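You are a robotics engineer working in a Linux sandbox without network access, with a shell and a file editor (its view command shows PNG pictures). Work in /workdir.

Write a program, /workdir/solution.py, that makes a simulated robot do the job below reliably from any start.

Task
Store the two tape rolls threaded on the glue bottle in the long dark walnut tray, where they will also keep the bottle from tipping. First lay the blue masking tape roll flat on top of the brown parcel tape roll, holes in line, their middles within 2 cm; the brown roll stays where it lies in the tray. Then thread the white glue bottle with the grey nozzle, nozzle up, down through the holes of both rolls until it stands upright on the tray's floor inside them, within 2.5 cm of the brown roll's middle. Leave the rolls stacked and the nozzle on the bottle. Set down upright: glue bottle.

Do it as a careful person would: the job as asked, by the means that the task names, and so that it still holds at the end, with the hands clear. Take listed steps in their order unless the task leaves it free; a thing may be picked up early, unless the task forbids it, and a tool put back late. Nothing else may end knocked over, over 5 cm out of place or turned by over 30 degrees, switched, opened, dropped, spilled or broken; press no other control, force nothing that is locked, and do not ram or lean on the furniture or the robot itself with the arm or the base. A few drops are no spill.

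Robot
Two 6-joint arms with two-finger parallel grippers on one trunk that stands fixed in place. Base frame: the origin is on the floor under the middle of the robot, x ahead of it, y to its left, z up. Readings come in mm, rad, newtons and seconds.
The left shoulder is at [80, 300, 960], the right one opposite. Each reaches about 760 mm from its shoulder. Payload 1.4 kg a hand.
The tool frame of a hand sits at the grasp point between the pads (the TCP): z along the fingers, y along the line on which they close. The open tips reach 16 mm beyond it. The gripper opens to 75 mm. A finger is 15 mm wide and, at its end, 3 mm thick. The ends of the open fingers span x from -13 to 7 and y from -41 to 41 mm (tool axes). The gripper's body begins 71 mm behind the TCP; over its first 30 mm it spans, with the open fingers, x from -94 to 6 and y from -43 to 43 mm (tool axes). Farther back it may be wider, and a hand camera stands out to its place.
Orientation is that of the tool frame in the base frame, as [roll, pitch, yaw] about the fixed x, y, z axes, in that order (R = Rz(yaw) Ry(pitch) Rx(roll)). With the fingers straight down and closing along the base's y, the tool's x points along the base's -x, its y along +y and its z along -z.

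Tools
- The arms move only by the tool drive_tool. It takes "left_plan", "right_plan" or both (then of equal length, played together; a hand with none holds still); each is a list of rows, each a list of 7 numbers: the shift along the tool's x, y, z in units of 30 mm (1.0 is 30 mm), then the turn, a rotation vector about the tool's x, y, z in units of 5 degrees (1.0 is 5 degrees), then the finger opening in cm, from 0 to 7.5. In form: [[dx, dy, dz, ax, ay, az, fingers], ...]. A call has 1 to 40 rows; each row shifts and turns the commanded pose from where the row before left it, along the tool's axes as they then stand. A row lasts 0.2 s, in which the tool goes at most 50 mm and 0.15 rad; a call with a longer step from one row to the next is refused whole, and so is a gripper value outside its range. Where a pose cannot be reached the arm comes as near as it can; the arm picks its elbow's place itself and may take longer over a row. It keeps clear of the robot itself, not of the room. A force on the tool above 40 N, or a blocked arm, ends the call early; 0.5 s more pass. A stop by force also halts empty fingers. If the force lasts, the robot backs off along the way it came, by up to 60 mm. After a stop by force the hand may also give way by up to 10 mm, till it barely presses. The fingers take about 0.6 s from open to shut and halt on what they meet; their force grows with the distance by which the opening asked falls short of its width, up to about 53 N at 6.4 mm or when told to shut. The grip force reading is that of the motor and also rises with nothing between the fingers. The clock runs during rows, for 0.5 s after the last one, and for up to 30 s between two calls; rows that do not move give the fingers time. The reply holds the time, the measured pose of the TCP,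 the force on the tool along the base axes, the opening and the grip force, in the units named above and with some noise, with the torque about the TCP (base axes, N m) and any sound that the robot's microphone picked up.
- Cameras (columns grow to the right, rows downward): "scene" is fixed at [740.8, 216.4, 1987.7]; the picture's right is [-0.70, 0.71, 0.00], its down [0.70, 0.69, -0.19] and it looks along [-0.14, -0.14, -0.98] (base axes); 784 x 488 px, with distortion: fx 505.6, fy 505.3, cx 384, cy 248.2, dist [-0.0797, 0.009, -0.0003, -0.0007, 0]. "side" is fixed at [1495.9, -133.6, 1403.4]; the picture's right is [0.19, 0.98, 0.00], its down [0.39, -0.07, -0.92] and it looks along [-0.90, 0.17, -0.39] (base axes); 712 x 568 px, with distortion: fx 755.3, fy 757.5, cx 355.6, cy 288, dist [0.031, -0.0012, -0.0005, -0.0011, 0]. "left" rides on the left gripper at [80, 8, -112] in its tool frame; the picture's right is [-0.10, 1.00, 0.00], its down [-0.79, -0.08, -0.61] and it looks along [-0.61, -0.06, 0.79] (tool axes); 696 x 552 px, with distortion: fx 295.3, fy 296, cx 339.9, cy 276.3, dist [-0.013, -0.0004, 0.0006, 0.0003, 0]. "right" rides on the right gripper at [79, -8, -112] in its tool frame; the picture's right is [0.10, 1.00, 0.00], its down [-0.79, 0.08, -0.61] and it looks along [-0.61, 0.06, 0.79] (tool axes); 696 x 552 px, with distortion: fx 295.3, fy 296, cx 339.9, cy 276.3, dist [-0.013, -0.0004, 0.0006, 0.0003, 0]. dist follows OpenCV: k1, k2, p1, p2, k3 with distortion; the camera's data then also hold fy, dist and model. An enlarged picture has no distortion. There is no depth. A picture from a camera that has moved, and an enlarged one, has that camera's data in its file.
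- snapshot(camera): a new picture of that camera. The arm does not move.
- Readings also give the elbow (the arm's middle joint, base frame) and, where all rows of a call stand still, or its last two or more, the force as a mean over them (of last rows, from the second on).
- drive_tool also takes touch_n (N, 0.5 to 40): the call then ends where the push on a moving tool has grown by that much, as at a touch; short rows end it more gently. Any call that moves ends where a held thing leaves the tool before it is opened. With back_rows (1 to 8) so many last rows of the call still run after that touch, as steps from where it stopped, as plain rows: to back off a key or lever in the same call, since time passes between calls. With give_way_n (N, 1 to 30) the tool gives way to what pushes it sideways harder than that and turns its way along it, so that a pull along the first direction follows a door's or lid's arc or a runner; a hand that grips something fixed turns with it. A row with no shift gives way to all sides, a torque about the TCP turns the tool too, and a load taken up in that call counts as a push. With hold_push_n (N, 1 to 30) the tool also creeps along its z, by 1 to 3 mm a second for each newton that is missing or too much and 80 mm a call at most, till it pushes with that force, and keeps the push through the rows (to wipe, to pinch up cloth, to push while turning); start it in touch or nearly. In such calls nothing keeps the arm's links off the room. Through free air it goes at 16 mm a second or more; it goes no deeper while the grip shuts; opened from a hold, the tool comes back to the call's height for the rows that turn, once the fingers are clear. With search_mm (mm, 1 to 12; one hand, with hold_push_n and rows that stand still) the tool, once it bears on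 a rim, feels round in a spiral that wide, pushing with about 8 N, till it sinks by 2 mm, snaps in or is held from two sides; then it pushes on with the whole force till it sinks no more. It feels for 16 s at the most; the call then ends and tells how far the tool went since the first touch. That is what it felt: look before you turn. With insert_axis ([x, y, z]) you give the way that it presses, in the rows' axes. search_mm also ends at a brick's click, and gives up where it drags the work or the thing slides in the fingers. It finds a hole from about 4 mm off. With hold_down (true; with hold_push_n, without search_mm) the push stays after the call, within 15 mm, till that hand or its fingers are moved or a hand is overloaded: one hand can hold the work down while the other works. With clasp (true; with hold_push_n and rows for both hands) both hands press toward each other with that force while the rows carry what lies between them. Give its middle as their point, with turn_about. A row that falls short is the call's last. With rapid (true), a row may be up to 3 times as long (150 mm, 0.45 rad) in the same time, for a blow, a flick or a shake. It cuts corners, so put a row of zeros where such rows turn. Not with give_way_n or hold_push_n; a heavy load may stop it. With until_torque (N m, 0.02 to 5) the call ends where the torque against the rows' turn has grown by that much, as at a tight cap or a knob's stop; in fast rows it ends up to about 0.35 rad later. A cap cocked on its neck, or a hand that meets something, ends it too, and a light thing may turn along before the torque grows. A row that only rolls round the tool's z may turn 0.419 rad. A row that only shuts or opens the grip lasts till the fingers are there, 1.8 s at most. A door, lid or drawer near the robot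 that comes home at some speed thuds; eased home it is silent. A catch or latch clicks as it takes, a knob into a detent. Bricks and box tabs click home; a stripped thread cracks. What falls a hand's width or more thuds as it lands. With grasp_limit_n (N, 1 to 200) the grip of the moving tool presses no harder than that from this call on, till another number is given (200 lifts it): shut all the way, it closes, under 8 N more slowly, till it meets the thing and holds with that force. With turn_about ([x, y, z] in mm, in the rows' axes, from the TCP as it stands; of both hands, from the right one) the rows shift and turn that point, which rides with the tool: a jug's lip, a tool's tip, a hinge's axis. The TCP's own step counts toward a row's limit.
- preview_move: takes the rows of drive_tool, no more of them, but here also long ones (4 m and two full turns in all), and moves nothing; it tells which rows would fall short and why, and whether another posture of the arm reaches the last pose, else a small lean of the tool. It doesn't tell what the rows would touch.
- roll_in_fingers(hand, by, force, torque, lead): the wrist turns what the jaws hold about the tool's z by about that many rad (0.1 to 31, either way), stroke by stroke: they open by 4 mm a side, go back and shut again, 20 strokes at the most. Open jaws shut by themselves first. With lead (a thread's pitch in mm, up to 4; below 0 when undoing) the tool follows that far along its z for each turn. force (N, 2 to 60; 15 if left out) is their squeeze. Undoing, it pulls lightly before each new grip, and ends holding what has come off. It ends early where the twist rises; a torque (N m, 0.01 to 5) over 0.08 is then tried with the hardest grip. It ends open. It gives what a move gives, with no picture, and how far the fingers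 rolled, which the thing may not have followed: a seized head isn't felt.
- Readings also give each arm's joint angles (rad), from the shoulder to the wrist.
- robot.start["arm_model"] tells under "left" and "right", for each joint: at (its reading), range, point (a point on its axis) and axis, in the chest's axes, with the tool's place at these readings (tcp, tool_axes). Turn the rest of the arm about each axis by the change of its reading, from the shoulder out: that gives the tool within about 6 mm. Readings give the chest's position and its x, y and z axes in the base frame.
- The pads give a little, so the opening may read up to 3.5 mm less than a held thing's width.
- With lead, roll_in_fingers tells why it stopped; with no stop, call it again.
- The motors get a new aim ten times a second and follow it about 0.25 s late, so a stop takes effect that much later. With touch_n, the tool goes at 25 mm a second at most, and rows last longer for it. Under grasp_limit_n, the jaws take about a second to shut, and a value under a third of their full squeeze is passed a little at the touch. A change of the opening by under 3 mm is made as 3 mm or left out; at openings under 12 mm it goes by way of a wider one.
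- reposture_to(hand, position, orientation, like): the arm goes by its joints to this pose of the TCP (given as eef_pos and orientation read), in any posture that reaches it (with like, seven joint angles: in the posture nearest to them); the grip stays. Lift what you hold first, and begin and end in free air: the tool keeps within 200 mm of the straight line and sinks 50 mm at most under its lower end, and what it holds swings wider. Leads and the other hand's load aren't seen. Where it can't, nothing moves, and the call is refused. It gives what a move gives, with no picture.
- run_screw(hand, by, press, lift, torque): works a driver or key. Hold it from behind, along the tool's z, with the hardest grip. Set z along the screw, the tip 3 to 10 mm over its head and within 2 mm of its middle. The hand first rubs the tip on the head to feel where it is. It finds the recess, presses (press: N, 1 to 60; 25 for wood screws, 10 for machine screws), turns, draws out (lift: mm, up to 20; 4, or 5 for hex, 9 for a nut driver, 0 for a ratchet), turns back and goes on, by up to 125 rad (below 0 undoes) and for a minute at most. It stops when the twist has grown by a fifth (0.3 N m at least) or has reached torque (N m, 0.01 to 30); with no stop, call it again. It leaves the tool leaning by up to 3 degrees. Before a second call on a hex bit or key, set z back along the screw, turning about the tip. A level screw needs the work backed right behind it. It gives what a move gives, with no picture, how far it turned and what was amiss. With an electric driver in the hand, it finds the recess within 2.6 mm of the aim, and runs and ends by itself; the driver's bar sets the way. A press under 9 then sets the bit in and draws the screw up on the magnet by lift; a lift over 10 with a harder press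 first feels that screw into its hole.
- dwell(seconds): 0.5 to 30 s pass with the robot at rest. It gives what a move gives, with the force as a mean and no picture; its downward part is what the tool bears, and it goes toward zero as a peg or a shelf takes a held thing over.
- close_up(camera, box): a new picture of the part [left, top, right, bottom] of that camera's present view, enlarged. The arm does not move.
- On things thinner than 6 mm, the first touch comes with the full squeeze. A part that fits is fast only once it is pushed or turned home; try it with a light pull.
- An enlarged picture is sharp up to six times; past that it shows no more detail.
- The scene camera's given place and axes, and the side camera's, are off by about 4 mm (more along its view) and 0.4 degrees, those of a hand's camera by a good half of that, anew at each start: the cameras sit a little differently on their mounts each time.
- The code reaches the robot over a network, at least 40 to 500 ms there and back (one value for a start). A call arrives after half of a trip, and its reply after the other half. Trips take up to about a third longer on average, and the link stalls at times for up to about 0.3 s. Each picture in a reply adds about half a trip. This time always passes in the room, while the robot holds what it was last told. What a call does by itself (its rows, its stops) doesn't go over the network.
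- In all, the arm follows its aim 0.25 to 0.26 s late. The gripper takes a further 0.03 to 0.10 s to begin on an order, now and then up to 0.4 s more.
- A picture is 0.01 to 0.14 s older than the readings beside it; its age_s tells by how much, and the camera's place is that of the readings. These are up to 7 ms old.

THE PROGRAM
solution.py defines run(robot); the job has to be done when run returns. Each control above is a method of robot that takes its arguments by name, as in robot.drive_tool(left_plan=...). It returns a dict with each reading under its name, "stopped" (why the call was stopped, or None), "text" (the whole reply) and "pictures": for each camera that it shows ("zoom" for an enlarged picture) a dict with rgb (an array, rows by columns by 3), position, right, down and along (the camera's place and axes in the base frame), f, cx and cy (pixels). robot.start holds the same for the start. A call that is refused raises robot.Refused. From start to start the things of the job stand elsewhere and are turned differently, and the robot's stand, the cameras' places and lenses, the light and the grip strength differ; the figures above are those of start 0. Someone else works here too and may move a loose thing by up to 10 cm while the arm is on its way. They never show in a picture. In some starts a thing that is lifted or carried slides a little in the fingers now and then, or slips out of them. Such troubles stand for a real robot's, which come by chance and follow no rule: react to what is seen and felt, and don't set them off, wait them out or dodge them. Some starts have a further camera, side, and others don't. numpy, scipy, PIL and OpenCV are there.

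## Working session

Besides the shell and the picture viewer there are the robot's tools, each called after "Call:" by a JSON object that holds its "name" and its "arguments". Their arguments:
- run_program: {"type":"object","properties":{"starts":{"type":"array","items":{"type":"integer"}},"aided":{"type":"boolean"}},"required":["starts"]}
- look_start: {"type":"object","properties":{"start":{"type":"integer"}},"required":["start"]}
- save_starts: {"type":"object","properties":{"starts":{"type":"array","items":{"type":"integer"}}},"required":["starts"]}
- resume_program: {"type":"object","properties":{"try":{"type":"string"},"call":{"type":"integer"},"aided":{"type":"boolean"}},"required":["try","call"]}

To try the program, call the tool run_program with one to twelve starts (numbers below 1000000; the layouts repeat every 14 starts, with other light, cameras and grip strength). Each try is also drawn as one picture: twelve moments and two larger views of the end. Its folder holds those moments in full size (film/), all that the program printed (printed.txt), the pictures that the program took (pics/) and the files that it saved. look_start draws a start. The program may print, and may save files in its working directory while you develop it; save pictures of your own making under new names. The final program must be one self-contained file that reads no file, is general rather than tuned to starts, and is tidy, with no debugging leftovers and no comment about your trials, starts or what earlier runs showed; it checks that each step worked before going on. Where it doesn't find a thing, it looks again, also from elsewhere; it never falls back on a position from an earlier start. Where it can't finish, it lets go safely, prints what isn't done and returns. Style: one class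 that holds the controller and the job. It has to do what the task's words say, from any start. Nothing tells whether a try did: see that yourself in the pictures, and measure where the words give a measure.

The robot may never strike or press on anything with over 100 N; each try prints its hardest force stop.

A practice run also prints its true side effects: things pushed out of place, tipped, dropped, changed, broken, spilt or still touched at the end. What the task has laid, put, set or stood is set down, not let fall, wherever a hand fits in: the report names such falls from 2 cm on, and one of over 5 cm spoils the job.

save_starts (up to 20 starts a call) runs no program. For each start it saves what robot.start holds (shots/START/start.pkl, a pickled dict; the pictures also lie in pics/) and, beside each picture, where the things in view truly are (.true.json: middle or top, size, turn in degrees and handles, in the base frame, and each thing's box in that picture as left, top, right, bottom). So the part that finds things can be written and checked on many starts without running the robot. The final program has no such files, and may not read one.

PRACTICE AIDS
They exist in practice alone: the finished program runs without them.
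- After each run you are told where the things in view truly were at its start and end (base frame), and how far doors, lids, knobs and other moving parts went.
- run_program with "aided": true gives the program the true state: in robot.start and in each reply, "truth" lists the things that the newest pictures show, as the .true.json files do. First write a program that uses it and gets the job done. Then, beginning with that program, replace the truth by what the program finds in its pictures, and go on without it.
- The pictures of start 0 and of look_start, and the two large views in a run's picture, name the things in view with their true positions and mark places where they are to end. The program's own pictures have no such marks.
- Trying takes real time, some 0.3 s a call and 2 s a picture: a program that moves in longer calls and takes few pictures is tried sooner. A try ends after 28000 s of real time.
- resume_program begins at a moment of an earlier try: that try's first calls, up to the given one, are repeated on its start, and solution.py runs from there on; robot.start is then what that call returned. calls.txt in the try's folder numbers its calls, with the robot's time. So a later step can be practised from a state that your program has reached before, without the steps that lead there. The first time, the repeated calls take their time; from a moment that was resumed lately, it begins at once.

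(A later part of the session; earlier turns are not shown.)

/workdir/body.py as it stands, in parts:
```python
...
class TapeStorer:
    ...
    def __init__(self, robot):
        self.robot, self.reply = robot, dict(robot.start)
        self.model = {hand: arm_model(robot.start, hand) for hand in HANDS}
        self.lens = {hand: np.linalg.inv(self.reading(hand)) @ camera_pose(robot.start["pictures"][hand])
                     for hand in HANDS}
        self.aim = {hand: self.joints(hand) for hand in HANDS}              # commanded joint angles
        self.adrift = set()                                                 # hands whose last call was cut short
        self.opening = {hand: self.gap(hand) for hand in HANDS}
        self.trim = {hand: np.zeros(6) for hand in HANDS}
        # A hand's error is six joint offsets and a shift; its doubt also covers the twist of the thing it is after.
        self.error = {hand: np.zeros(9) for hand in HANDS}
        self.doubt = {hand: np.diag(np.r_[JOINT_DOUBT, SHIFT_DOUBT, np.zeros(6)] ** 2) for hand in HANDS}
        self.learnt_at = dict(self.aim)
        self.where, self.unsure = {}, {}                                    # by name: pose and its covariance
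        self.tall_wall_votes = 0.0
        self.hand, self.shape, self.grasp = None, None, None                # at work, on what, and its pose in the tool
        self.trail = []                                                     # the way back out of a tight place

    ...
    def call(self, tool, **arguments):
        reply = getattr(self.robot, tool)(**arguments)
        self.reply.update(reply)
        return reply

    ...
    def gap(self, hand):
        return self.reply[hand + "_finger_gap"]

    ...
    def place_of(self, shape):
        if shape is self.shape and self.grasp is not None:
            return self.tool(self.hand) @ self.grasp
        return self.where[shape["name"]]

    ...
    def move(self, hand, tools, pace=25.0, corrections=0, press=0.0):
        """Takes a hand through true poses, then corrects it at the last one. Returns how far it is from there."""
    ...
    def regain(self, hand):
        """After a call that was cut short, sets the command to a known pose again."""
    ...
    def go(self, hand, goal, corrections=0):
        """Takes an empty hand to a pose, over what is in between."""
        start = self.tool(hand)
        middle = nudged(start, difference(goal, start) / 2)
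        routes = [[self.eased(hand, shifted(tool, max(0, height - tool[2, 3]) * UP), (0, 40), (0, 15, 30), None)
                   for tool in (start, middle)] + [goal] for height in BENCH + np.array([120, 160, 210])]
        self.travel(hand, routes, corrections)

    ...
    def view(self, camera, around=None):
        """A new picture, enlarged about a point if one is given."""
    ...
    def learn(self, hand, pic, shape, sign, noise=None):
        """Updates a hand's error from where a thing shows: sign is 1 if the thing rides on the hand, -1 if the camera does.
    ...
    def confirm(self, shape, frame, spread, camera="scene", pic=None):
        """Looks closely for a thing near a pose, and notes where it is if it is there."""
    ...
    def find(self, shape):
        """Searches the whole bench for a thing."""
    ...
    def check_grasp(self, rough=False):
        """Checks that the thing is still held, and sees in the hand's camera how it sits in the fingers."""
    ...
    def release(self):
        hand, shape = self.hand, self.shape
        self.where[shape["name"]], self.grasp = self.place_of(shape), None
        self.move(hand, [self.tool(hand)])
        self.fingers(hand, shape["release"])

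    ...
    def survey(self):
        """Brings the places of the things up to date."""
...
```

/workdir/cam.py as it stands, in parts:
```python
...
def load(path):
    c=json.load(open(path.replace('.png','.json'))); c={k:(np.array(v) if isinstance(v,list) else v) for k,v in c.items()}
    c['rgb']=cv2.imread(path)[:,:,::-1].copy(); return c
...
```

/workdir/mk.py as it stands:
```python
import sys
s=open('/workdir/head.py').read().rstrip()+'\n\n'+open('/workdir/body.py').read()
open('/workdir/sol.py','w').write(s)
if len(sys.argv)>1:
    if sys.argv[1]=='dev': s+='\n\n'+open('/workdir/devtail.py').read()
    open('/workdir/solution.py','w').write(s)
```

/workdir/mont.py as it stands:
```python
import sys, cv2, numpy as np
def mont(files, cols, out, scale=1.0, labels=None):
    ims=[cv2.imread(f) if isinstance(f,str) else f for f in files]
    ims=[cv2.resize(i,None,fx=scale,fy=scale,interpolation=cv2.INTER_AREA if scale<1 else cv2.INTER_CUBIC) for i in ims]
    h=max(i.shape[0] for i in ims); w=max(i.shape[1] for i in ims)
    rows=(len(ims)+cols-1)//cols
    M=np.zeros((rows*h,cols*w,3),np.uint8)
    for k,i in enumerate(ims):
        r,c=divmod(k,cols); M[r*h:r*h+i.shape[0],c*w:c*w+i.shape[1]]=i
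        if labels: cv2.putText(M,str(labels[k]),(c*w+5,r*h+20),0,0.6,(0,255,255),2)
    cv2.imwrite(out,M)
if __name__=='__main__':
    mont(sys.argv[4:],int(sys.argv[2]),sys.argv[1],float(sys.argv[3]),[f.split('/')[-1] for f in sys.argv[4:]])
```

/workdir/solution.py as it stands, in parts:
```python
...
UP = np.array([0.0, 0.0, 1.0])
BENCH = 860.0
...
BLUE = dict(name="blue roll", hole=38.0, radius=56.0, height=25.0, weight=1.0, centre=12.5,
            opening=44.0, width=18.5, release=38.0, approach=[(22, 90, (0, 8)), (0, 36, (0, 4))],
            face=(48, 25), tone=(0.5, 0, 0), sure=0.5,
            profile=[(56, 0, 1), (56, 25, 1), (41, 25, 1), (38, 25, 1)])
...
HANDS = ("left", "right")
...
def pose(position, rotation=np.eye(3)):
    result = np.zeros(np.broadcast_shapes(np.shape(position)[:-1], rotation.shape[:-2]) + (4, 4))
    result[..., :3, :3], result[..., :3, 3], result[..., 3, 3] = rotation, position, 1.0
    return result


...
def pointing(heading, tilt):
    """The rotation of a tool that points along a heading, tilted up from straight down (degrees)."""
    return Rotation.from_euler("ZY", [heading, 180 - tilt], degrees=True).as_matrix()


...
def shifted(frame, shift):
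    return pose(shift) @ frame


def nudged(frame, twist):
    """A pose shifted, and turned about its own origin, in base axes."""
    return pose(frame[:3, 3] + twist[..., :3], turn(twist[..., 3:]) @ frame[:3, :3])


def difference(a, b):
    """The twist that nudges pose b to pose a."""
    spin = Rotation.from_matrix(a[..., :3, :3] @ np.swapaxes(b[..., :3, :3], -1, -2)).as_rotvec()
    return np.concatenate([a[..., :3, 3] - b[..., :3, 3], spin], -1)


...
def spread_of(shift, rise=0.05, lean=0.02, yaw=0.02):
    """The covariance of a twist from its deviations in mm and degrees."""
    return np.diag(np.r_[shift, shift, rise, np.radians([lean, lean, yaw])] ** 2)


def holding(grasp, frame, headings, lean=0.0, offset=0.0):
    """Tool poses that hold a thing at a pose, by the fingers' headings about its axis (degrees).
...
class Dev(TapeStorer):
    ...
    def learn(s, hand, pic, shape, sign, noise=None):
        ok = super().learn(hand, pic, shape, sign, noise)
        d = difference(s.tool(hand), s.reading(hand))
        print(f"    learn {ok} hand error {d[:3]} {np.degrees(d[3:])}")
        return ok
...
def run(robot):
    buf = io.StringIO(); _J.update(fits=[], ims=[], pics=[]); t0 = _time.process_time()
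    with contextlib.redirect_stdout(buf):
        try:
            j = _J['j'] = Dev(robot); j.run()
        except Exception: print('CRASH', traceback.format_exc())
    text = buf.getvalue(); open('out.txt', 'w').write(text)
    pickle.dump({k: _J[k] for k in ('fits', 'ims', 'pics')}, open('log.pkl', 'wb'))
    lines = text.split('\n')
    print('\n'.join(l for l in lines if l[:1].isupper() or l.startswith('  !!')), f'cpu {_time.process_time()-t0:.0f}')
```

Call:
{"name": "run_program", "arguments": {"starts": [1,4,5,6,7,10], "aided": true}}

```text
start 1: the program ran to its end; ended at 89 s after 67 calls; force stops 0; side effects: none; picture: runs/008_start1/film.png
truly, at the start (base frame, mm): masking tape middle [556.0, 258.0, 872.0], turned 83.0 degrees; parcel tape roll middle [658.0, 32.0, 890.0], turned 0.0 degrees; glue bottle middle [642.0, -124.0, 934.0], turned 17.0 degrees; walnut tray middle [758.0, 32.0, 909.0], turned 0.0 degrees; fibreboard offcut middle [561.0, -300.0, 884.0], turned 66.0 degrees; thin lath middle [564.0, -422.0, 866.0], turned 5.0 degrees; short plank middle [602.0, -238.0, 871.0], turned 0.0 degrees; spruce slat middle [602.0, -470.0, 865.0], turned 13.0 degrees; stained rail middle [652.0, -378.0, 871.0], turned 0.0 degrees; inner runner rail middle [645.0, -420.0, 892.0], slid to 0.0 (shut 0.0, open 140.0); drawer runner middle [646.0, -420.0, 891.0], turned -21.0 degrees; glue nozzle cap middle [642.0, -124.0, 1016.0], turned 17.0 degrees; tapered strip middle [608.0, -530.0, 869.0], turned 6.0 degrees; squat block middle [735.0, -450.0, 873.0], turned 90.0 degrees; pine block middle [810.0, -473.0, 883.0], turned 0.0 degrees
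truly, at the end (base frame, mm): masking tape middle [559.0, 253.0, 872.0], turned 78.0 degrees; parcel tape roll middle [658.0, 32.0, 890.0], turned 0.0 degrees; glue bottle middle [642.0, -124.0, 934.0], turned 17.0 degrees; walnut tray middle [758.0, 32.0, 909.0], turned 0.0 degrees; fibreboard offcut middle [561.0, -300.0, 884.0], turned 66.0 degrees; thin lath middle [564.0, -422.0, 866.0], turned 5.0 degrees; short plank middle [602.0, -238.0, 871.0], turned 0.0 degrees; spruce slat middle [602.0, -470.0, 865.0], turned 13.0 degrees; stained rail middle [652.0, -378.0, 871.0], turned 0.0 degrees; inner runner rail middle [645.0, -420.0, 892.0], slid to 0.0 (shut 0.0, open 140.0); drawer runner middle [646.0, -420.0, 891.0], turned -21.0 degrees; glue nozzle cap middle [642.0, -124.0, 1016.0], turned 17.0 degrees; tapered strip middle [608.0, -530.0, 869.0], turned 6.0 degrees; squat block middle [735.0, -450.0, 873.0], turned 90.0 degrees; pine block middle [810.0, -473.0, 883.0], turned 0.0 degrees
truly, parts that move: inner runner rail slides from 0 (shut) to 140 (open) mm: 0 at the start, 0 to 0 on the way, 0 at the end
  !! 23 drive_tool stopped in row 5 (left hand): the held thing left the tool; the commanded pose is now the measured one []
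Backing out: the left arm was stopped (stopped in row 5 (left hand): the held thing left the tool; the commanded pose is now the measured one).
The blue roll has slipped out of the fingers.
Backing out: the left hand's camera does not see the blue roll where it should be.
Backing out: the left hand's camera does not see the blue roll where it should be.
Backing out: the left hand's camera does not see the blue roll where it should be.
Backing out: the left hand's camera does not see the blue roll where it should be.
Backing out: the left hand's camera does not see the blue roll where it should be.
Backing out: the left hand's camera does not see the blue roll where it should be.
Backing out: the left hand's camera does not see the blue roll where it should be.
Not done. cpu 24

start 4: the program ran to its end; ended at 40 s after 47 calls; force stops 0; side effects: masking tape is still touched; picture: runs/008_start4/film.png
truly, at the start (base frame, mm): masking tape middle [578.0, 301.0, 872.0], turned -107.0 degrees; parcel tape roll middle [658.0, 82.0, 890.0], turned 0.0 degrees; glue bottle middle [616.0, -72.0, 934.0], turned -136.0 degrees; walnut tray middle [758.0, 82.0, 909.0], turned 0.0 degrees; thin lath middle [564.0, -372.0, 866.0], turned 5.0 degrees; fibreboard offcut middle [561.0, -250.0, 884.0], turned 66.0 degrees; short plank middle [602.0, -188.0, 871.0], turned 0.0 degrees; spruce slat middle [602.0, -420.0, 865.0], turned 13.0 degrees; stained rail middle [652.0, -328.0, 871.0], turned 0.0 degrees; inner runner rail middle [645.0, -370.0, 892.0], slid to 0.0 (shut 0.0, open 140.0); drawer runner middle [646.0, -370.0, 891.0], turned -21.0 degrees; tapered strip middle [608.0, -480.0, 869.0], turned 6.0 degrees; glue nozzle cap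 middle [616.0, -72.0, 1016.0], turned -136.0 degrees; clipped box side middle [763.0, -528.0, 902.0], turned -3.0 degrees
truly, at the end (base frame, mm): masking tape middle [657.0, 80.0, 957.0], turned -144.0 degrees; parcel tape roll middle [658.0, 82.0, 890.0], turned 0.0 degrees; glue bottle middle [616.0, -72.0, 934.0], turned -136.0 degrees; walnut tray middle [758.0, 82.0, 909.0], turned 0.0 degrees; glue nozzle cap middle [616.0, -72.0, 1016.0], turned -136.0 degrees; thin lath middle [564.0, -372.0, 866.0], turned 5.0 degrees; fibreboard offcut middle [561.0, -250.0, 884.0], turned 66.0 degrees; short plank middle [602.0, -188.0, 871.0], turned 0.0 degrees; spruce slat middle [602.0, -420.0, 865.0], turned 13.0 degrees; stained rail middle [652.0, -328.0, 871.0], turned 0.0 degrees; inner runner rail middle [645.0, -370.0, 892.0], slid to 0.0 (shut 0.0, open 140.0); drawer runner middle [646.0, -370.0, 891.0], turned -21.0 degrees; tapered strip middle [608.0, -480.0, 869.0], turned 6.0 degrees; poplar block middle [980.0, -73.0, 874.0], turned 0.0 degrees; chunky block middle [875.0, -235.0, 878.0], turned 0.0 degrees; grey primed box middle [920.0, 325.0, 940.0], turned 0.0 degrees
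truly, parts that move: inner runner rail slides from 0 (shut) to 140 (open) mm: 0 at the start, 0 to 0 on the way, 0 at the end
Backing out: the left arm cannot reach there.
CRASH Traceback (most recent call last):
Refused: 7.51 is not a number from 0 to 7.5 cpu 16

start 5: the program ran to its end; ended at 107 s after 85 calls; force stops 0; side effects: none; picture: runs/008_start5/film.png
truly, at the start (base frame, mm): masking tape middle [504.0, 238.0, 872.0], turned -160.0 degrees; parcel tape roll middle [658.0, 32.0, 890.0], turned 0.0 degrees; glue bottle middle [664.0, -134.0, 934.0], turned -13.0 degrees; walnut tray middle [758.0, 32.0, 909.0], turned 0.0 degrees; fibreboard offcut middle [561.0, -300.0, 884.0], turned 66.0 degrees; thin lath middle [564.0, -422.0, 866.0], turned 5.0 degrees; short plank middle [602.0, -238.0, 871.0], turned 0.0 degrees; stained rail middle [652.0, -378.0, 871.0], turned 0.0 degrees; spruce slat middle [602.0, -470.0, 865.0], turned 13.0 degrees; inner runner rail middle [645.0, -420.0, 892.0], slid to 0.0 (shut 0.0, open 140.0); drawer runner middle [646.0, -420.0, 891.0], turned -21.0 degrees; tapered strip middle [608.0, -530.0, 869.0], turned 6.0 degrees; glue nozzle cap middle [664.0, -134.0, 1016.0], turned -13.0 degrees; squat block middle [735.0, -450.0, 873.0], turned 90.0 degrees; pine block middle [810.0, -473.0, 883.0], turned 0.0 degrees
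truly, at the end (base frame, mm): masking tape middle [658.0, 32.0, 926.0], turned 170.0 degrees; parcel tape roll middle [658.0, 32.0, 890.0], turned 0.0 degrees; glue bottle middle [660.0, 30.0, 940.0], turned 26.0 degrees; walnut tray middle [758.0, 32.0, 908.0], turned 0.0 degrees; fibreboard offcut middle [561.0, -300.0, 884.0], turned 66.0 degrees; thin lath middle [564.0, -422.0, 866.0], turned 5.0 degrees; short plank middle [602.0, -238.0, 871.0], turned 0.0 degrees; spruce slat middle [602.0, -470.0, 865.0], turned 13.0 degrees; stained rail middle [652.0, -378.0, 871.0], turned 0.0 degrees; inner runner rail middle [645.0, -420.0, 892.0], slid to 0.0 (shut 0.0, open 140.0); drawer runner middle [646.0, -420.0, 891.0], turned -21.0 degrees; tapered strip middle [608.0, -530.0, 869.0], turned 6.0 degrees; glue nozzle cap middle [660.0, 30.0, 1022.0], turned 26.0 degrees
truly, parts that move: inner runner rail slides from 0 (shut) to 140 (open) mm: 0 at the start, 0 to 0 on the way, 0 at the end
Done: the rolls are stacked and the glue bottle stands inside them. cpu 23

start 6: the program ran to its end; ended at 116 s after 92 calls; force stops 0; side effects: masking tape is still touched; picture: runs/008_start6/film.png
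truly, at the start (base frame, mm): masking tape middle [574.0, 257.0, 872.0], turned 2.0 degrees; parcel tape roll middle [658.0, 32.0, 890.0], turned 0.0 degrees; glue bottle middle [699.0, -131.0, 934.0], turned 133.0 degrees; walnut tray middle [758.0, 32.0, 909.0], turned 0.0 degrees; fibreboard offcut middle [561.0, -300.0, 884.0], turned 66.0 degrees; thin lath middle [564.0, -422.0, 866.0], turned 5.0 degrees; short plank middle [602.0, -238.0, 871.0], turned 0.0 degrees; spruce slat middle [602.0, -470.0, 865.0], turned 13.0 degrees; stained rail middle [652.0, -378.0, 871.0], turned 0.0 degrees; inner runner rail middle [645.0, -420.0, 892.0], slid to 0.0 (shut 0.0, open 140.0); drawer runner middle [646.0, -420.0, 891.0], turned -21.0 degrees; tapered strip middle [608.0, -530.0, 869.0], turned 6.0 degrees; squat block middle [735.0, -450.0, 873.0], turned 90.0 degrees; glue nozzle cap middle [699.0, -131.0, 1016.0], turned 133.0 degrees; pine block middle [810.0, -473.0, 883.0], turned 0.0 degrees
truly, at the end (base frame, mm): masking tape middle [666.0, 55.0, 948.0], turned -94.0 degrees; parcel tape roll middle [658.0, 32.0, 890.0], turned 0.0 degrees; glue bottle middle [699.0, -131.0, 934.0], turned 133.0 degrees; walnut tray middle [758.0, 32.0, 909.0], turned 0.0 degrees; glue nozzle cap middle [699.0, -131.0, 1016.0], turned 133.0 degrees; fibreboard offcut middle [561.0, -300.0, 884.0], turned 66.0 degrees; thin lath middle [564.0, -422.0, 866.0], turned 5.0 degrees; short plank middle [602.0, -238.0, 871.0], turned 0.0 degrees; spruce slat middle [602.0, -470.0, 865.0], turned 13.0 degrees; stained rail middle [652.0, -378.0, 871.0], turned 0.0 degrees; inner runner rail middle [645.0, -420.0, 892.0], slid to 0.0 (shut 0.0, open 140.0); drawer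 runner middle [646.0, -420.0, 891.0], turned -21.0 degrees; grey primed box middle [920.0, 275.0, 940.0], turned 0.0 degrees; tapered strip middle [608.0, -530.0, 869.0], turned 6.0 degrees; poplar block middle [980.0, -123.0, 874.0], turned 0.0 degrees; black strip middle [1032.0, 80.0, 926.0], turned 90.0 degrees
truly, parts that move: inner runner rail slides from 0 (shut) to 140 (open) mm: 0 at the start, 0 to 0 on the way, 0 at the end
Backing out: the brown roll is not seen where it was.
Backing out: the brown roll is not seen where it was.
Backing out: the brown roll is not seen where it was.
Backing out: the brown roll is not seen where it was.
Backing out: the brown roll is not seen where it was.
Backing out: the brown roll is not seen where it was.
Backing out: the brown roll is not seen where it was.
Backing out: the brown roll is not seen where it was.
Not done. cpu 31

start 7: the program ran to its end; ended at 32 s after 38 calls; force stops 0; side effects: masking tape is still touched; picture: runs/008_start7/film.png
truly, at the start (base frame, mm): masking tape middle [548.0, 234.0, 872.0], turned 3.0 degrees; parcel tape roll middle [658.0, 32.0, 890.0], turned 0.0 degrees; glue bottle middle [805.0, -238.0, 934.0], turned -79.0 degrees; walnut tray middle [758.0, 32.0, 909.0], turned 0.0 degrees; fibreboard offcut middle [561.0, -300.0, 884.0], turned 66.0 degrees; thin lath middle [564.0, -422.0, 866.0], turned 5.0 degrees; short plank middle [602.0, -238.0, 871.0], turned 0.0 degrees; stained rail middle [652.0, -378.0, 871.0], turned 0.0 degrees; spruce slat middle [602.0, -470.0, 865.0], turned 13.0 degrees; inner runner rail middle [645.0, -420.0, 892.0], slid to 0.0 (shut 0.0, open 140.0); drawer runner middle [646.0, -420.0, 891.0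], turned -21.0 degrees; tapered strip middle [608.0, -530.0, 869.0], turned 6.0 degrees; squat block middle [735.0, -450.0, 873.0], turned 90.0 degrees; glue nozzle cap middle [805.0, -238.0, 1016.0], turned -79.0 degrees; pine block middle [810.0, -473.0, 883.0], turned 0.0 degrees
truly, at the end (base frame, mm): masking tape middle [548.0, 236.0, 909.0], turned 2.0 degrees; parcel tape roll middle [658.0, 32.0, 890.0], turned 0.0 degrees; glue bottle middle [805.0, -238.0, 934.0], turned -79.0 degrees; walnut tray middle [758.0, 32.0, 909.0], turned 0.0 degrees; fibreboard offcut middle [561.0, -300.0, 884.0], turned 66.0 degrees; thin lath middle [564.0, -422.0, 866.0], turned 5.0 degrees; short plank middle [602.0, -238.0, 871.0], turned 0.0 degrees; stained rail middle [652.0, -378.0, 871.0], turned 0.0 degrees; spruce slat middle [602.0, -470.0, 865.0], turned 13.0 degrees; inner runner rail middle [645.0, -420.0, 892.0], slid to 0.0 (shut 0.0, open 140.0); drawer runner middle [646.0, -420.0, 891.0], turned -21.0 degrees; tapered strip middle [608.0, -530.0, 869.0], turned 6.0 degrees; grey primed box middle [920.0, 275.0, 940.0], turned 0.0 degrees; squat block middle [735.0, -450.0, 873.0], turned 90.0 degrees; glue nozzle cap middle [805.0, -238.0, 1016.0], turned -79.0 degrees; pine block middle [810.0, -473.0, 883.0], turned 0.0 degrees
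truly, parts that move: inner runner rail slides from 0 (shut) to 140 (open) mm: 0 at the start, 0 to 0 on the way, 0 at the end
Backing out: relay needed.
Backing out: relay needed.
Backing out: relay needed.
Backing out: relay needed.
Backing out: relay needed.
Backing out: relay needed.
Backing out: relay needed.
Backing out: relay needed.
Not done. cpu 16

start 10: the program ran to its end; ended at 167 s after 101 calls; force stops 0; side effects: none; picture: runs/008_start10/film.png
truly, at the start (base frame, mm): masking tape middle [593.0, 278.0, 872.0], turned -171.0 degrees; parcel tape roll middle [658.0, 82.0, 890.0], turned 0.0 degrees; glue bottle middle [655.0, -86.0, 934.0], turned -80.0 degrees; walnut tray middle [758.0, 82.0, 909.0], turned 0.0 degrees; thin lath middle [564.0, -372.0, 866.0], turned 5.0 degrees; fibreboard offcut middle [561.0, -250.0, 884.0], turned 66.0 degrees; short plank middle [602.0, -188.0, 871.0], turned 0.0 degrees; spruce slat middle [602.0, -420.0, 865.0], turned 13.0 degrees; stained rail middle [652.0, -328.0, 871.0], turned 0.0 degrees; inner runner rail middle [645.0, -370.0, 892.0], slid to 0.0 (shut 0.0, open 140.0); drawer runner middle [646.0, -370.0, 891.0], turned -21.0 degrees; tapered strip middle [608.0, -480.0, 869.0], turned 6.0 degrees; glue nozzle cap middle [655.0, -86.0, 1016.0], turned -80.0 degrees; pine block middle [810.0, -423.0, 883.0], turned 0.0 degrees; clipped box side middle [763.0, -528.0, 902.0], turned -3.0 degrees
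truly, at the end (base frame, mm): masking tape middle [659.0, 84.0, 926.0], turned 180.0 degrees; parcel tape roll middle [658.0, 82.0, 890.0], turned 0.0 degrees; glue bottle middle [660.0, 84.0, 940.0], turned -140.0 degrees; walnut tray middle [758.0, 82.0, 908.0], turned 0.0 degrees; thin lath middle [564.0, -372.0, 866.0], turned 5.0 degrees; fibreboard offcut middle [561.0, -250.0, 884.0], turned 66.0 degrees; short plank middle [602.0, -188.0, 871.0], turned 0.0 degrees; spruce slat middle [602.0, -420.0, 865.0], turned 13.0 degrees; stained rail middle [652.0, -328.0, 871.0], turned 0.0 degrees; inner runner rail middle [645.0, -370.0, 892.0], slid to 0.0 (shut 0.0, open 140.0); drawer runner middle [646.0, -370.0, 891.0], turned -21.0 degrees; tapered strip middle [608.0, -480.0, 869.0], turned 6.0 degrees; glue nozzle cap middle [660.0, 84.0, 1022.0], turned -140.0 degrees; pine block middle [810.0, -423.0, 883.0], turned 0.0 degrees; clipped box side middle [763.0, -528.0, 902.0], turned -3.0 degrees
truly, parts that move: inner runner rail slides from 0 (shut) to 140 (open) mm: 0 at the start, 0 to 0 on the way, 0 at the end
Backing out: the blue roll is no longer where it was.
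Done: the rolls are stacked and the glue bottle stands inside them. cpu 30
```

```bash
cd /workdir && cat > lg.sh <<'EOF'
#!/bin/bash
# lg.sh run from to
sed -n "${2:-1},${3:-400}p" runs/$1/out.txt | sed -E 's/ +/ /g; s/\[ /[/g; s/ \]/]/g; s/-0\.([] ])/0\1/g; s/([0-9])\.([] ])/\1\2/g' | cut -c1-170
EOF
chmod +x lg.sh; ./lg.sh 008_start1 24 52; echo ======; ./lg.sh 008_start4 24 70
```

```text
 c17 t19 move left [555.3 206.6 916] h-8 tilt48 calls 3 off [0.6 1.3 -0.2] rot [0 -0.3 0.2] F [5 -2.4 -1.7] gap 44.0
 fit011 left blue roll score 0.90 tw [-0.1 1.6 0.8] [0.1 0 -0.1] at [561.8 254.7 860.8] vs truth [5.8 -3.3 1.3] tilt 0.1/0
 learn True hand error [5.3 -5.9 0.5] [0 0.2 0.9]
 c19 t22 move left [555.3 206.6 880] h-8 tilt48 calls 1 off [-0.5 -0.9 -1.2] rot [-0.1 0 0] F [0.1 -0.2 1.7] gap 44.0
 fit012 left blue roll score 0.81 tw [-0.3 0.2 -0.9] [0 0.1 0] at [561.5 253.3 859.1] vs truth [5.6 -4.7 -0.4] tilt 0.1/0
 learn True hand error [5.7 -6.1 1.3] [0 0 0.8]
 c21 fingers 0 -> 19.5 force 56.8
 fit013 left blue roll score 0.79 tw [0.4 -3 0] [-0.1 0.2 0] at [562.3 250.1 860] vs truth [6.3 -4.9 -0.5] tilt 0.2/0
 !! 23 drive_tool stopped in row 5 (left hand): the held thing left the tool; the commanded pose is now the measured one []
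 move failed left [555 205.8 914.5] at [554.9 204.9 917.2]
Backing out: the left arm was stopped (stopped in row 5 (left hand): the held thing left the tool; the commanded pose is now the measured one).
withdraw c23 t27 []
The blue roll has slipped out of the fingers.
regain c23 t27 []
park c24 t28 []
 c25 t31 move left [340 299.8 950] h-0 tilt15 calls 1 off [0.3 -0.4 -0.7] rot [0.1 -0.4 0.2] F [5.9 -0.3 1.6] gap 0.0
survey c25 t31 []
 fit014 scene blue roll score 0.65 tw [2 -14.8 0] [0 0 0] at [564.3 234.4 897.7] vs truth [5.3 -18.5 38.2] tilt 0.1/0
 fit015 scene glue bottle score 0.79 tw [0 0.1 0] [0 0 0] at [647.6 -127.1 860] vs truth [5.6 -3.1 0] tilt 0.0/0
pick c27 t31 ['blue roll']
 plan left tilt 52 tcp [0 -47 20] heading -16.0
 c28 t36 move left [530.2 195.5 1007.7] h-16 tilt52 calls 1 off [-0.8 -0.2 -1.8] rot [0.1 0 0] F [-4.9 1.2 -2.2] gap 43.8
 fit016 scene blue roll score 0.72 tw [-1.4 -0.3 0] [0 0 0] at [562.9 234.1 897.7] vs truth [3.9 -18.9 38.2] tilt 0.1/0
 fit017 left blue roll score 0.14 tw [-5.2 2.7 -3.8] [0.3 0.9 0.2] at [557.8 236.8 893.9] vs truth [-1.1 -16.3 34.4] tilt 0.9/0
 learn False hand error [5.4 -6 1.1] [0 0.1 0.8]
Backing out: the left hand's camera does not see the blue roll where it should be.
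withdraw c30 t36 []
regain c30 t36 []
park c30 t36 []
======
 c16 t17 move left [573.5 270 916] h-8 tilt44 calls 2 off [0.5 0.5 -0.2] rot [0.2 -0.1 0.2] F [-3.1 0.6 -1.9] gap 43.9
 fit011 left blue roll score 0.93 tw [-0.1 -1.8 -0.1] [-0.1 -0.1 1.7] at [579.9 314.7 859.9] vs truth [1.9 13.7 0.4] tilt 0.1/0
 learn True hand error [1.7 16 -2.2] [-0.9 0.9 -0.4]
 c19 t20 move left [573.5 270 880] h-8 tilt44 calls 2 off [0.2 1.2 -0.6] rot [0 -0.2 0.2] F [4.9 0.3 -2.3] gap 43.9
 fit012 left blue roll score 0.86 tw [0 -0.2 0.3] [0 0 0] at [580.1 316.3 860.3] vs truth [2.1 15.3 0.8] tilt 0.0/0
 learn True hand error [1.7 16.2 -2.5] [-0.9 0.9 -0.4]
 c21 fingers 0 -> 18.4 force 58.6
 fit013 left blue roll score 0.83 tw [0.6 2.7 0] [0.1 0 0] at [580.6 319.2 860] vs truth [1.6 15.2 -0.5] tilt 0.1/0
 c23 t24 move left [573.6 271.3 914] h-8 tilt44 calls 1 off [-0.3 0.6 0.4] rot [0.1 -0.1 0.2] F [1.1 0 -3.9] gap 18.4
deliver c23 t24 []
 fit014 left blue roll score 0.82 tw [0.5 0.2 -0.1] [-0.1 -0.3 0] at [580.8 320.1 895.4] vs truth [1.7 16.1 0.9] tilt 0.3/0
 fit015 scene brown roll score 0.84 tw [-0.1 0.1 0] [0 0 0] at [660.1 97 866] vs truth [2.1 15 0] tilt 0.0/0
carry c25 t24 []
 c26 t28 move left [622.9 65.4 965] h-46 tilt49 calls 1 off [0.8 0.3 0.9] rot [0 0 0.3] F [-2.9 1 -1.4] gap 18.0
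line_up c26 t28 []
 fit016 left blue roll score 0.86 tw [-0.3 -0.5 0.9] [-0.8 -1.7 0] at [660.4 97 947.7] vs truth [2.2 14 0.1] tilt 7.1/7
 fit017 scene blue roll score 0.95 tw [0.4 1.4 -0.4] [0.6 0.2 0.4] at [660.8 98.4 947.4] vs truth [2.6 15.2 -0.2] tilt 6.6/7
 learn True hand error [2.8 18.8 -2.6] [-0.4 1.2 0]
 fit018 left brown roll score 0.72 tw [-0.4 -1 -0.2] [-0.1 0.6 0.4] at [659.6 96.1 865.8] vs truth [1.9 14.1 -0.2] tilt 0.6/0
 learn True hand error [2.5 19.4 -2.6] [-0.3 0.9 -0.4]
set_down c29 t28 []
 c31 t31 move left [625.3 64 964.7] h-43 tilt50 calls 2 off [1.7 -0.1 3.5] rot [-0.1 -0.5 0.2] F [7.4 -3.1 1] gap 17.7
 c35 t35 move left [626.7 62.6 942.8] h-43 tilt44 calls 4 off [-0.1 -0.4 2.1] rot [0.1 0 0] F [8.4 -2.6 0.6] gap 17.7
 fit019 left blue roll score 0.87 tw [0.9 -0.2 0.4] [-0.9 -1.7 0] at [660.8 96.5 926.5] vs truth [2.1 15 1] tilt 3.8/4
 move failed left [627.3 61.7 927.9] at [626.6 62.2 944.9]
Backing out: the left arm cannot reach there.
withdraw c36 t35 []
 c37 t36 move left [625.3 64 964.7] h-43 tilt50 calls 1 off [0.7 -0.5 0.2] rot [0 0.2 -0.2] F [13.2 -5.9 1.2] gap 17.7
regain c37 t36 []
deliver c37 t36 []
 fit020 left blue roll score 0.85 tw [-0.3 0.2 -0.1] [0.2 0 0] at [661.4 96.4 946.5] vs truth [2.8 18.8 1.9] tilt 9.6/10
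 fit021 scene brown roll score 0.69 tw [0.2 0 0] [0 0 0] at [660.3 97 866] vs truth [2.3 15 0] tilt 0.0/0
find c39 t36 ['brown roll']
 fit022 scene brown roll score 0.60 tw [2.6 11 0] [0 0 0] at [660.1 96 866] vs truth [2.1 14 0] tilt 0.0/0
 fit023 scene brown roll score 0.00 tw [2.6 -4.6 0] [0 0 0] at [490.1 290.4 866] vs truth [-167.9 208.4 0] tilt 0.0/0
 fit024 scene brown roll score 0.18 tw [1 -2.7 0] [0 0 0] at [568.5 59.8 866] vs truth [-89.5 -22.2 0] tilt 0.0/0
 fit025 scene brown roll score 0.19 tw [1.9 -0.8 0] [0 0 0] at [789.4 434.2 866] vs truth [131.4 352.2 0] tilt 0.0/0
 fit026 scene brown roll score 0.07 tw [1.5 -6 0] [0 0 0] at [646.5 -51 866] vs truth [-11.5 -133 0] tilt 0.0/0
 fit027 scene brown roll score 0.06 tw [-0.3 -1.4 0] [0 0 0] at [762.2 61.1 866] vs truth [104.2 -20.9 0] tilt 0.0/0
park c46 t36 []
CRASH Traceback (most recent call last):
 File "solution.py", line 1044, in run
 j = _J['j'] = Dev(robot); j.run()
 ~~~~~^^
 File "solution.py", line 966, in run
 self.deliver()
 ~~~~~~~~~~~~^^
```

```bash
cd /workdir && ./lg.sh 008_start6 20 56; echo ======; ./lg.sh 008_start7 20 42
```

```text
 plan left tilt 48 tcp [0 -47 20] heading -8.0
 c13 t21 move left [543.8 221.9 970] h-8 tilt48 calls 1 off [-0.2 0.6 0.6] rot [0.1 0.2 -0.1] F [-6.2 1 -3.2] gap 44.0
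 fit010 left blue roll score 0.93 tw [-0.3 -0.7 -0.7] [-0.1 0.1 0] at [571.8 264.6 859.3] vs truth [-2.1 7.7 -0.2] tilt 0.1/0
 learn True hand error [-6.3 9.6 -1] [1 -0.1 0.9]
 c16 t25 move left [565.6 218.8 916] h-8 tilt48 calls 2 off [-0.6 -0.7 -1.3] rot [0.2 0.3 0] F [-2.1 1.3 -2.7] gap 44.0
 fit011 left blue roll score 0.90 tw [0.3 0.1 0.9] [0 -0.1 -0.1] at [572.4 265.5 860.9] vs truth [-1.6 8.5 1.4] tilt 0.1/0
 learn True hand error [-6.3 9.5 -1.8] [1 0 0.9]
 c19 t29 move left [565.6 218.8 880] h-8 tilt48 calls 2 off [-0.3 0.1 0.5] rot [0.1 0.4 0] F [2.3 -0.1 -1.9] gap 44.0
 fit012 left blue roll score 0.82 tw [-0.2 0 -0.3] [0 0.1 0] at [571.9 265.4 859.7] vs truth [-2.1 8.4 0.2] tilt 0.1/0
 learn True hand error [-6.1 9.5 -1.5] [1 -0.1 0.9]
 c21 fingers 0 -> 18.8 force 50.9
 fit013 left blue roll score 0.76 tw [6.7 -2.4 1] [0.3 0.1 0] at [578.9 263 861] vs truth [-3.1 8.9 0.5] tilt 0.3/0
 c23 t35 move left [565.9 218.4 916.3] h-8 tilt48 calls 1 off [-0.4 0.4 1.7] rot [0 0.2 0] F [-1.5 2.2 -3.1] gap 18.8
deliver c23 t35 []
 fit014 left blue roll score 0.78 tw [1.3 0.9 0.2] [0 -0.2 0] at [579.7 264.3 897.9] vs truth [-1.3 10.2 0.4] tilt 0.3/0
 fit015 scene brown roll score 0.86 tw [0 -0.2 0] [0 0 0] at [654.5 40.7 866] vs truth [-3.5 8.7 0] tilt 0.0/0
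carry c25 t35 []
 c27 t42 move left [618.4 9.2 965.6] h-37 tilt53 calls 2 off [1.7 0.3 1.7] rot [-0.4 -0.5 0] F [0.7 -0.1 -2.5] gap 16.0
line_up c27 t42 []
 fit016 left blue roll score 0.47 tw [0.5 1.2 -4.6] [-4.2 7.2 0] at [656.9 42 943.3] vs truth [-6.6 19.7 13.6] tilt 8.2/17
 fit017 left blue roll score 0.49 tw [6.3 -7.3 -4.7] [-4.6 8.8 0] at [662.6 33.6 943.2] vs truth [-0.5 11.4 13.5] tilt 9.1/17
 fit018 scene blue roll score 0.64 tw [1.3 -8.5 2.5] [-0.2 -0.7 -1.4] at [657.6 32.3 950.3] vs truth [-7.5 9.2 20.7] tilt 6.6/17
 learn True hand error [-4.3 2.7 1.5] [0.1 -1.3 -0.4]
 fit019 left brown roll score 0.34 tw [3.1 -6.8 7.3] [-0.5 -0.8 -0.8] at [657.5 33.8 873.3] vs truth [-0.8 2.1 7.3] tilt 0.9/0
 learn False hand error [-4.3 2.7 1.5] [0.1 -1.3 -0.4]
Backing out: the brown roll is not seen where it was.
withdraw c30 t42 []
regain c30 t42 []
deliver c30 t42 []
 fit020 left blue roll score 0.45 tw [-1.6 -1.1 -4.2] [1.6 5.8 0] at [655.8 32.2 947.2] vs truth [-8.1 8.8 17.7] tilt 2.8/17
 fit021 left blue roll score 0.56 tw [7.1 5.1 -5.3] [-3.9 8.1 0] at [664.5 38.4 946.1] vs truth [1 16.2 16.4] tilt 8.6/17
 fit022 scene brown roll score 0.00 tw [0 0 0] [0 0 0] at [654.5 40.7 866] vs truth [-3.5 8.7 0] tilt 0.0/0
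find c32 t42 ['brown roll']
 fit023 scene brown roll score 0.44 tw [-2.6 -6.3 0] [0 0 0] at [579.9 11.2 866] vs truth [-78.1 -20.8 0] tilt 0.0/0
 fit024 scene brown roll score 0.00 tw [0 0 0] [0 0 0] at [475 137.5 866] vs truth [-183 105.5 0] tilt 0.0/0
 fit025 scene brown roll score 0.00 tw [0 0 0] [0 0 0] at [665 57.5 866] vs truth [7 25.5 0] tilt 0.0/0
 fit026 scene brown roll score 0.16 tw [-3.7 -3.1 0] [0 0 0] at [771.3 359.4 866] vs truth [113.3 327.4 0] tilt 0.0/0
======
 plan left tilt 40 tcp [0 47 20] heading -8.0
 c13 t16 move left [529.7 284.2 970] h-8 tilt40 calls 1 off [-1.4 0.9 -1.2] rot [-0.1 0.5 0.3] F [-6.7 -0.6 -2.1] gap 44.1
 fit010 left blue roll score 0.95 tw [1.3 2.6 -0.3] [0.2 -0.1 0.4] at [546.2 237.2 859.7] vs truth [-1.9 3.2 0.2] tilt 0.2/0
 learn True hand error [-5 -1.9 7.4] [0.7 -2 -0.9]
 c15 t18 move left [551.5 281.1 916] h-8 tilt40 calls 1 off [-0.8 -0.7 -1.1] rot [-0.3 0.3 -0.1] F [1.8 0.5 3.1] gap 44.1
 fit011 left blue roll score 0.92 tw [-0.2 -3 0.8] [-0.1 0.1 0.7] at [544.7 231.6 860.8] vs truth [-3.3 -2.4 1.3] tilt 0.2/0
 learn True hand error [-3.9 0.9 6.9] [0.7 -2.1 -1.5]
 c18 t21 move left [551.4 281.1 879.9] h-8 tilt40 calls 2 off [0.1 1.5 0.2] rot [0 0.1 0] F [1.2 0 0.1] gap 44.1
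 fit012 left blue roll score 0.88 tw [1 1.3 0.4] [0.1 -0.1 0.1] at [545.8 235.8 860.4] vs truth [-2.2 1.8 0.9] tilt 0.1/0
 learn True hand error [-4.6 -0.5 6.4] [0.7 -2 -1.7]
 c20 fingers 0 -> 17.4 force 52.7
 fit013 left blue roll score 0.88 tw [0 1.7 0.5] [-0.3 0.2 0] at [544.8 236.3 860.5] vs truth [-3.1 0.3 0] tilt 0.4/0
 c22 t25 move left [550.9 280.8 914.7] h-8 tilt40 calls 1 off [-0.4 0 0.8] rot [0 0.2 0] F [-4.2 0.7 -3.9] gap 17.4
deliver c22 t25 []
 fit014 left blue roll score 0.89 tw [-0.1 0.1 -0.2] [0 0.1 0] at [544.2 236.4 896.1] vs truth [-3.7 0.5 0.6] tilt 0.6/0
 fit015 scene brown roll score 0.89 tw [-0.1 0 0] [0 0 0] at [655.2 32 866] vs truth [-2.8 0 0] tilt 0.0/0
Backing out: relay needed.
withdraw c24 t25 []
regain c24 t25 []
deliver c24 t25 []
 fit016 left blue roll score 0.89 tw [0 0.1 0.2] [0 0 0] at [544.2 236.5 896.2] vs truth [-3.7 0.5 0.7] tilt 0.6/0
 fit017 scene brown roll score 0.89 tw [0 0 0] [0 0 0] at [655.2 32 866] vs truth [-2.8 0 0] tilt 0.0/0
Backing out: relay needed.
```

```bash
cd /workdir && python3 - <<'EOF'
import pickle,cv2
from mont import mont
ims=[]
for r,ids in (('008_start6',(12,13,14,16,18)),('008_start4',(12,13,14,16,19))):
    L=pickle.load(open(f'runs/{r}/log.pkl','rb'))
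    for i in ids:
        im=cv2.imdecode(L['ims'][i],1)
        ims.append(cv2.resize(im[60:420,200:660],(460,360)) if im.shape[1]==696 else cv2.resize(im[60:420,160:620],(460,360)))
mont(ims,5,'view/a.png',0.8)
EOF
```

```text
(no output)
```

View /workdir/view/a.png

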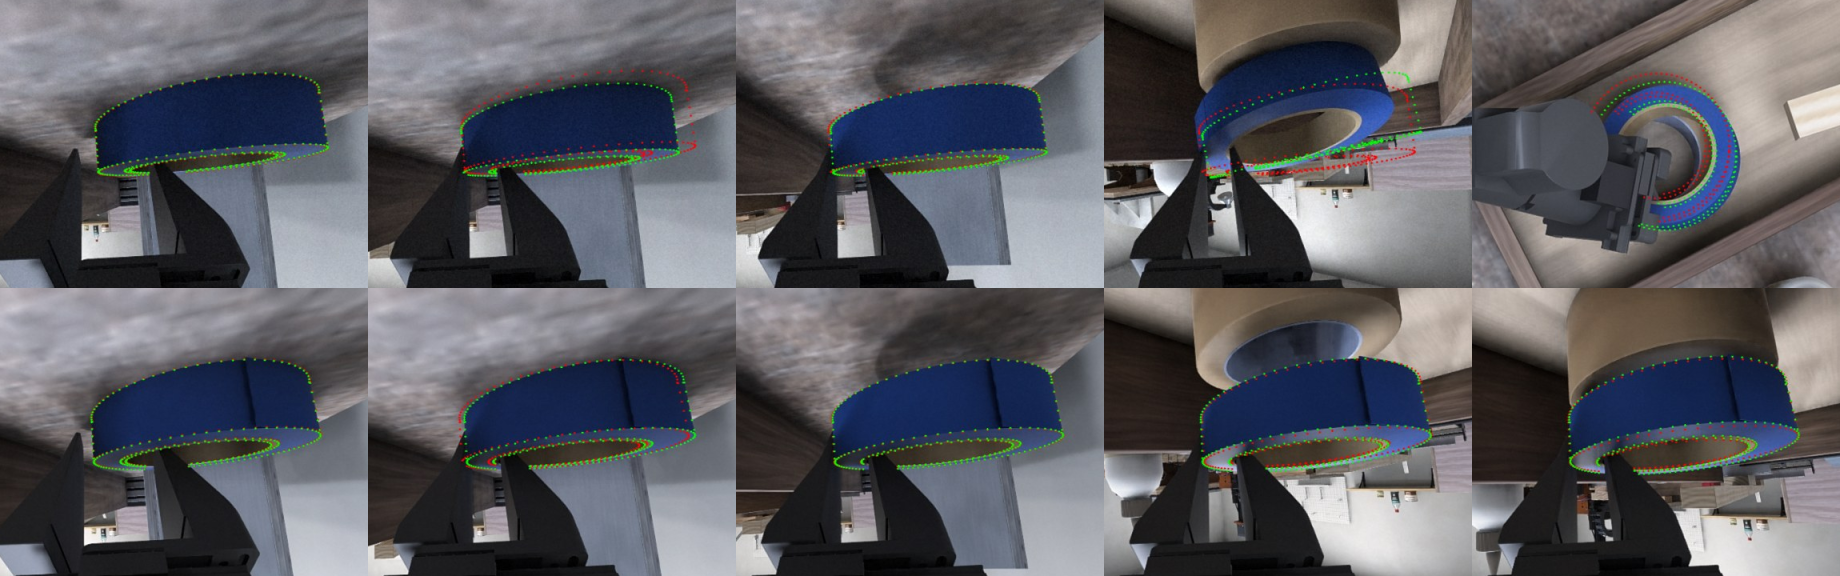

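```bash
cd /workdir && cat > exp1.py <<'EOF'
def _exp(s):
    s.survey(); hand='left'; rng=np.random.default_rng(int(s.place_of(BLUE)[0,3]*10))
    s.hand,s.shape,s.opening[hand]=hand,BLUE,44.0
    first=True; home=s.place_of(BLUE)
    trials=[(h,f) for h in (17,20) for f in (15,30,200)]*2
    for k in rng.permutation(len(trials)):
        h,f=trials[k]; heading=rng.uniform(-30,0)
        grasp=np.linalg.inv(pose([0,-47,h],pointing(0,48)))
        if first:
            s.go(hand,holding(grasp,s.place_of(BLUE),heading,offset=[-22,0,90])); first=False
            s.doubt[hand][9:,9:]=s.unsure['blue roll']; s.learn(hand,s.view(hand),BLUE,-1)
        else:
            if not s.confirm(BLUE,pose([*s.place_of(BLUE)[:2,3],BENCH]),spread_of(8)): s.find(BLUE)
        s.move(hand,[holding(grasp,s.place_of(BLUE),heading,offset=[0,0,36])],corrections=1)
        s.doubt[hand][9:],s.doubt[hand][:,9:]=0,0; s.doubt[hand][9:,9:]=spread_of(3); s.learn(hand,s.view(hand),BLUE,-1)
        tool=holding(grasp,s.place_of(BLUE),heading)
        off=s.move(hand,[tool],pace=8,corrections=2)
        s.opening[hand]=0; s.call('drive_tool',left_plan=[[0,0,0,0,0,0,0]]*6,grasp_limit_n=f)
        s.grasp=np.linalg.inv(s.tool(hand))@s.place_of(BLUE); g0=s.grasp; gap0=s.gap(hand)
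        s.check_grasp(); g1=s.grasp; lev=s.tool(hand)
        def rel(a,b):
            d=difference(lev@a,lev@b); R=pointing(heading,90); 
            return f"{d[:3]} {np.degrees(d[3:])}"
        out=f"EXP h{h} f{f} z{off[2]:.1f} gap {gap0} close {rel(g1,g0)}"
        try:
            up=shifted(tool,40*UP)
            s.move(hand,[shifted(tool,20*UP)],pace=12); s.move(hand,[up]);
            s.move(hand,[nudged(up,np.r_[30,0,30,0,0,-0.3]),up]); s.move(hand,[nudged(up,np.r_[-30,0,30,0,0,0.3]),up])
            s.view('scene',s.place_of(BLUE)[:3,3]); T=s.truth['masking tape']
            ok=s.check_grasp()
            out+=f" | gap {s.gap(hand)} {ok} {rel(s.grasp,g1)} tilt {T['tilt']}"
            s.move(hand,[holding(s.grasp,shifted(home,-3*UP),heading)],pace=8,press=0.8)
            s.release(); s.opening[hand]=44
            s.move(hand,[shifted(s.tool(hand),60*UP-[30,0,0])])
        except RuntimeError as e:
            out+=' | LOST '+str(e)[:60]; s.where['blue roll']=home; s.grasp=None; s.opening[hand]=44
            s.move(hand,[holding(grasp,home,heading,offset=[-22,0,90])]); s.regain(hand)
        print(out)
Dev.run=_exp
EOF
python3 - <<'EOF'
s=open('/workdir/body.py').read()
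s=s.replace("self.opening = {hand: self.gap(hand) for hand in HANDS}","self.opening = {hand: 74.0 for hand in HANDS}")
open('/workdir/body.py','w').write(s)
EOF
python3 mk.py dev && cat exp1.py >> solution.py && sed -i "s/if l\[:1\].isupper() or l.startswith('  !!')/if l.startswith('CRASH')/" solution.py
```

```text
(no output)
```

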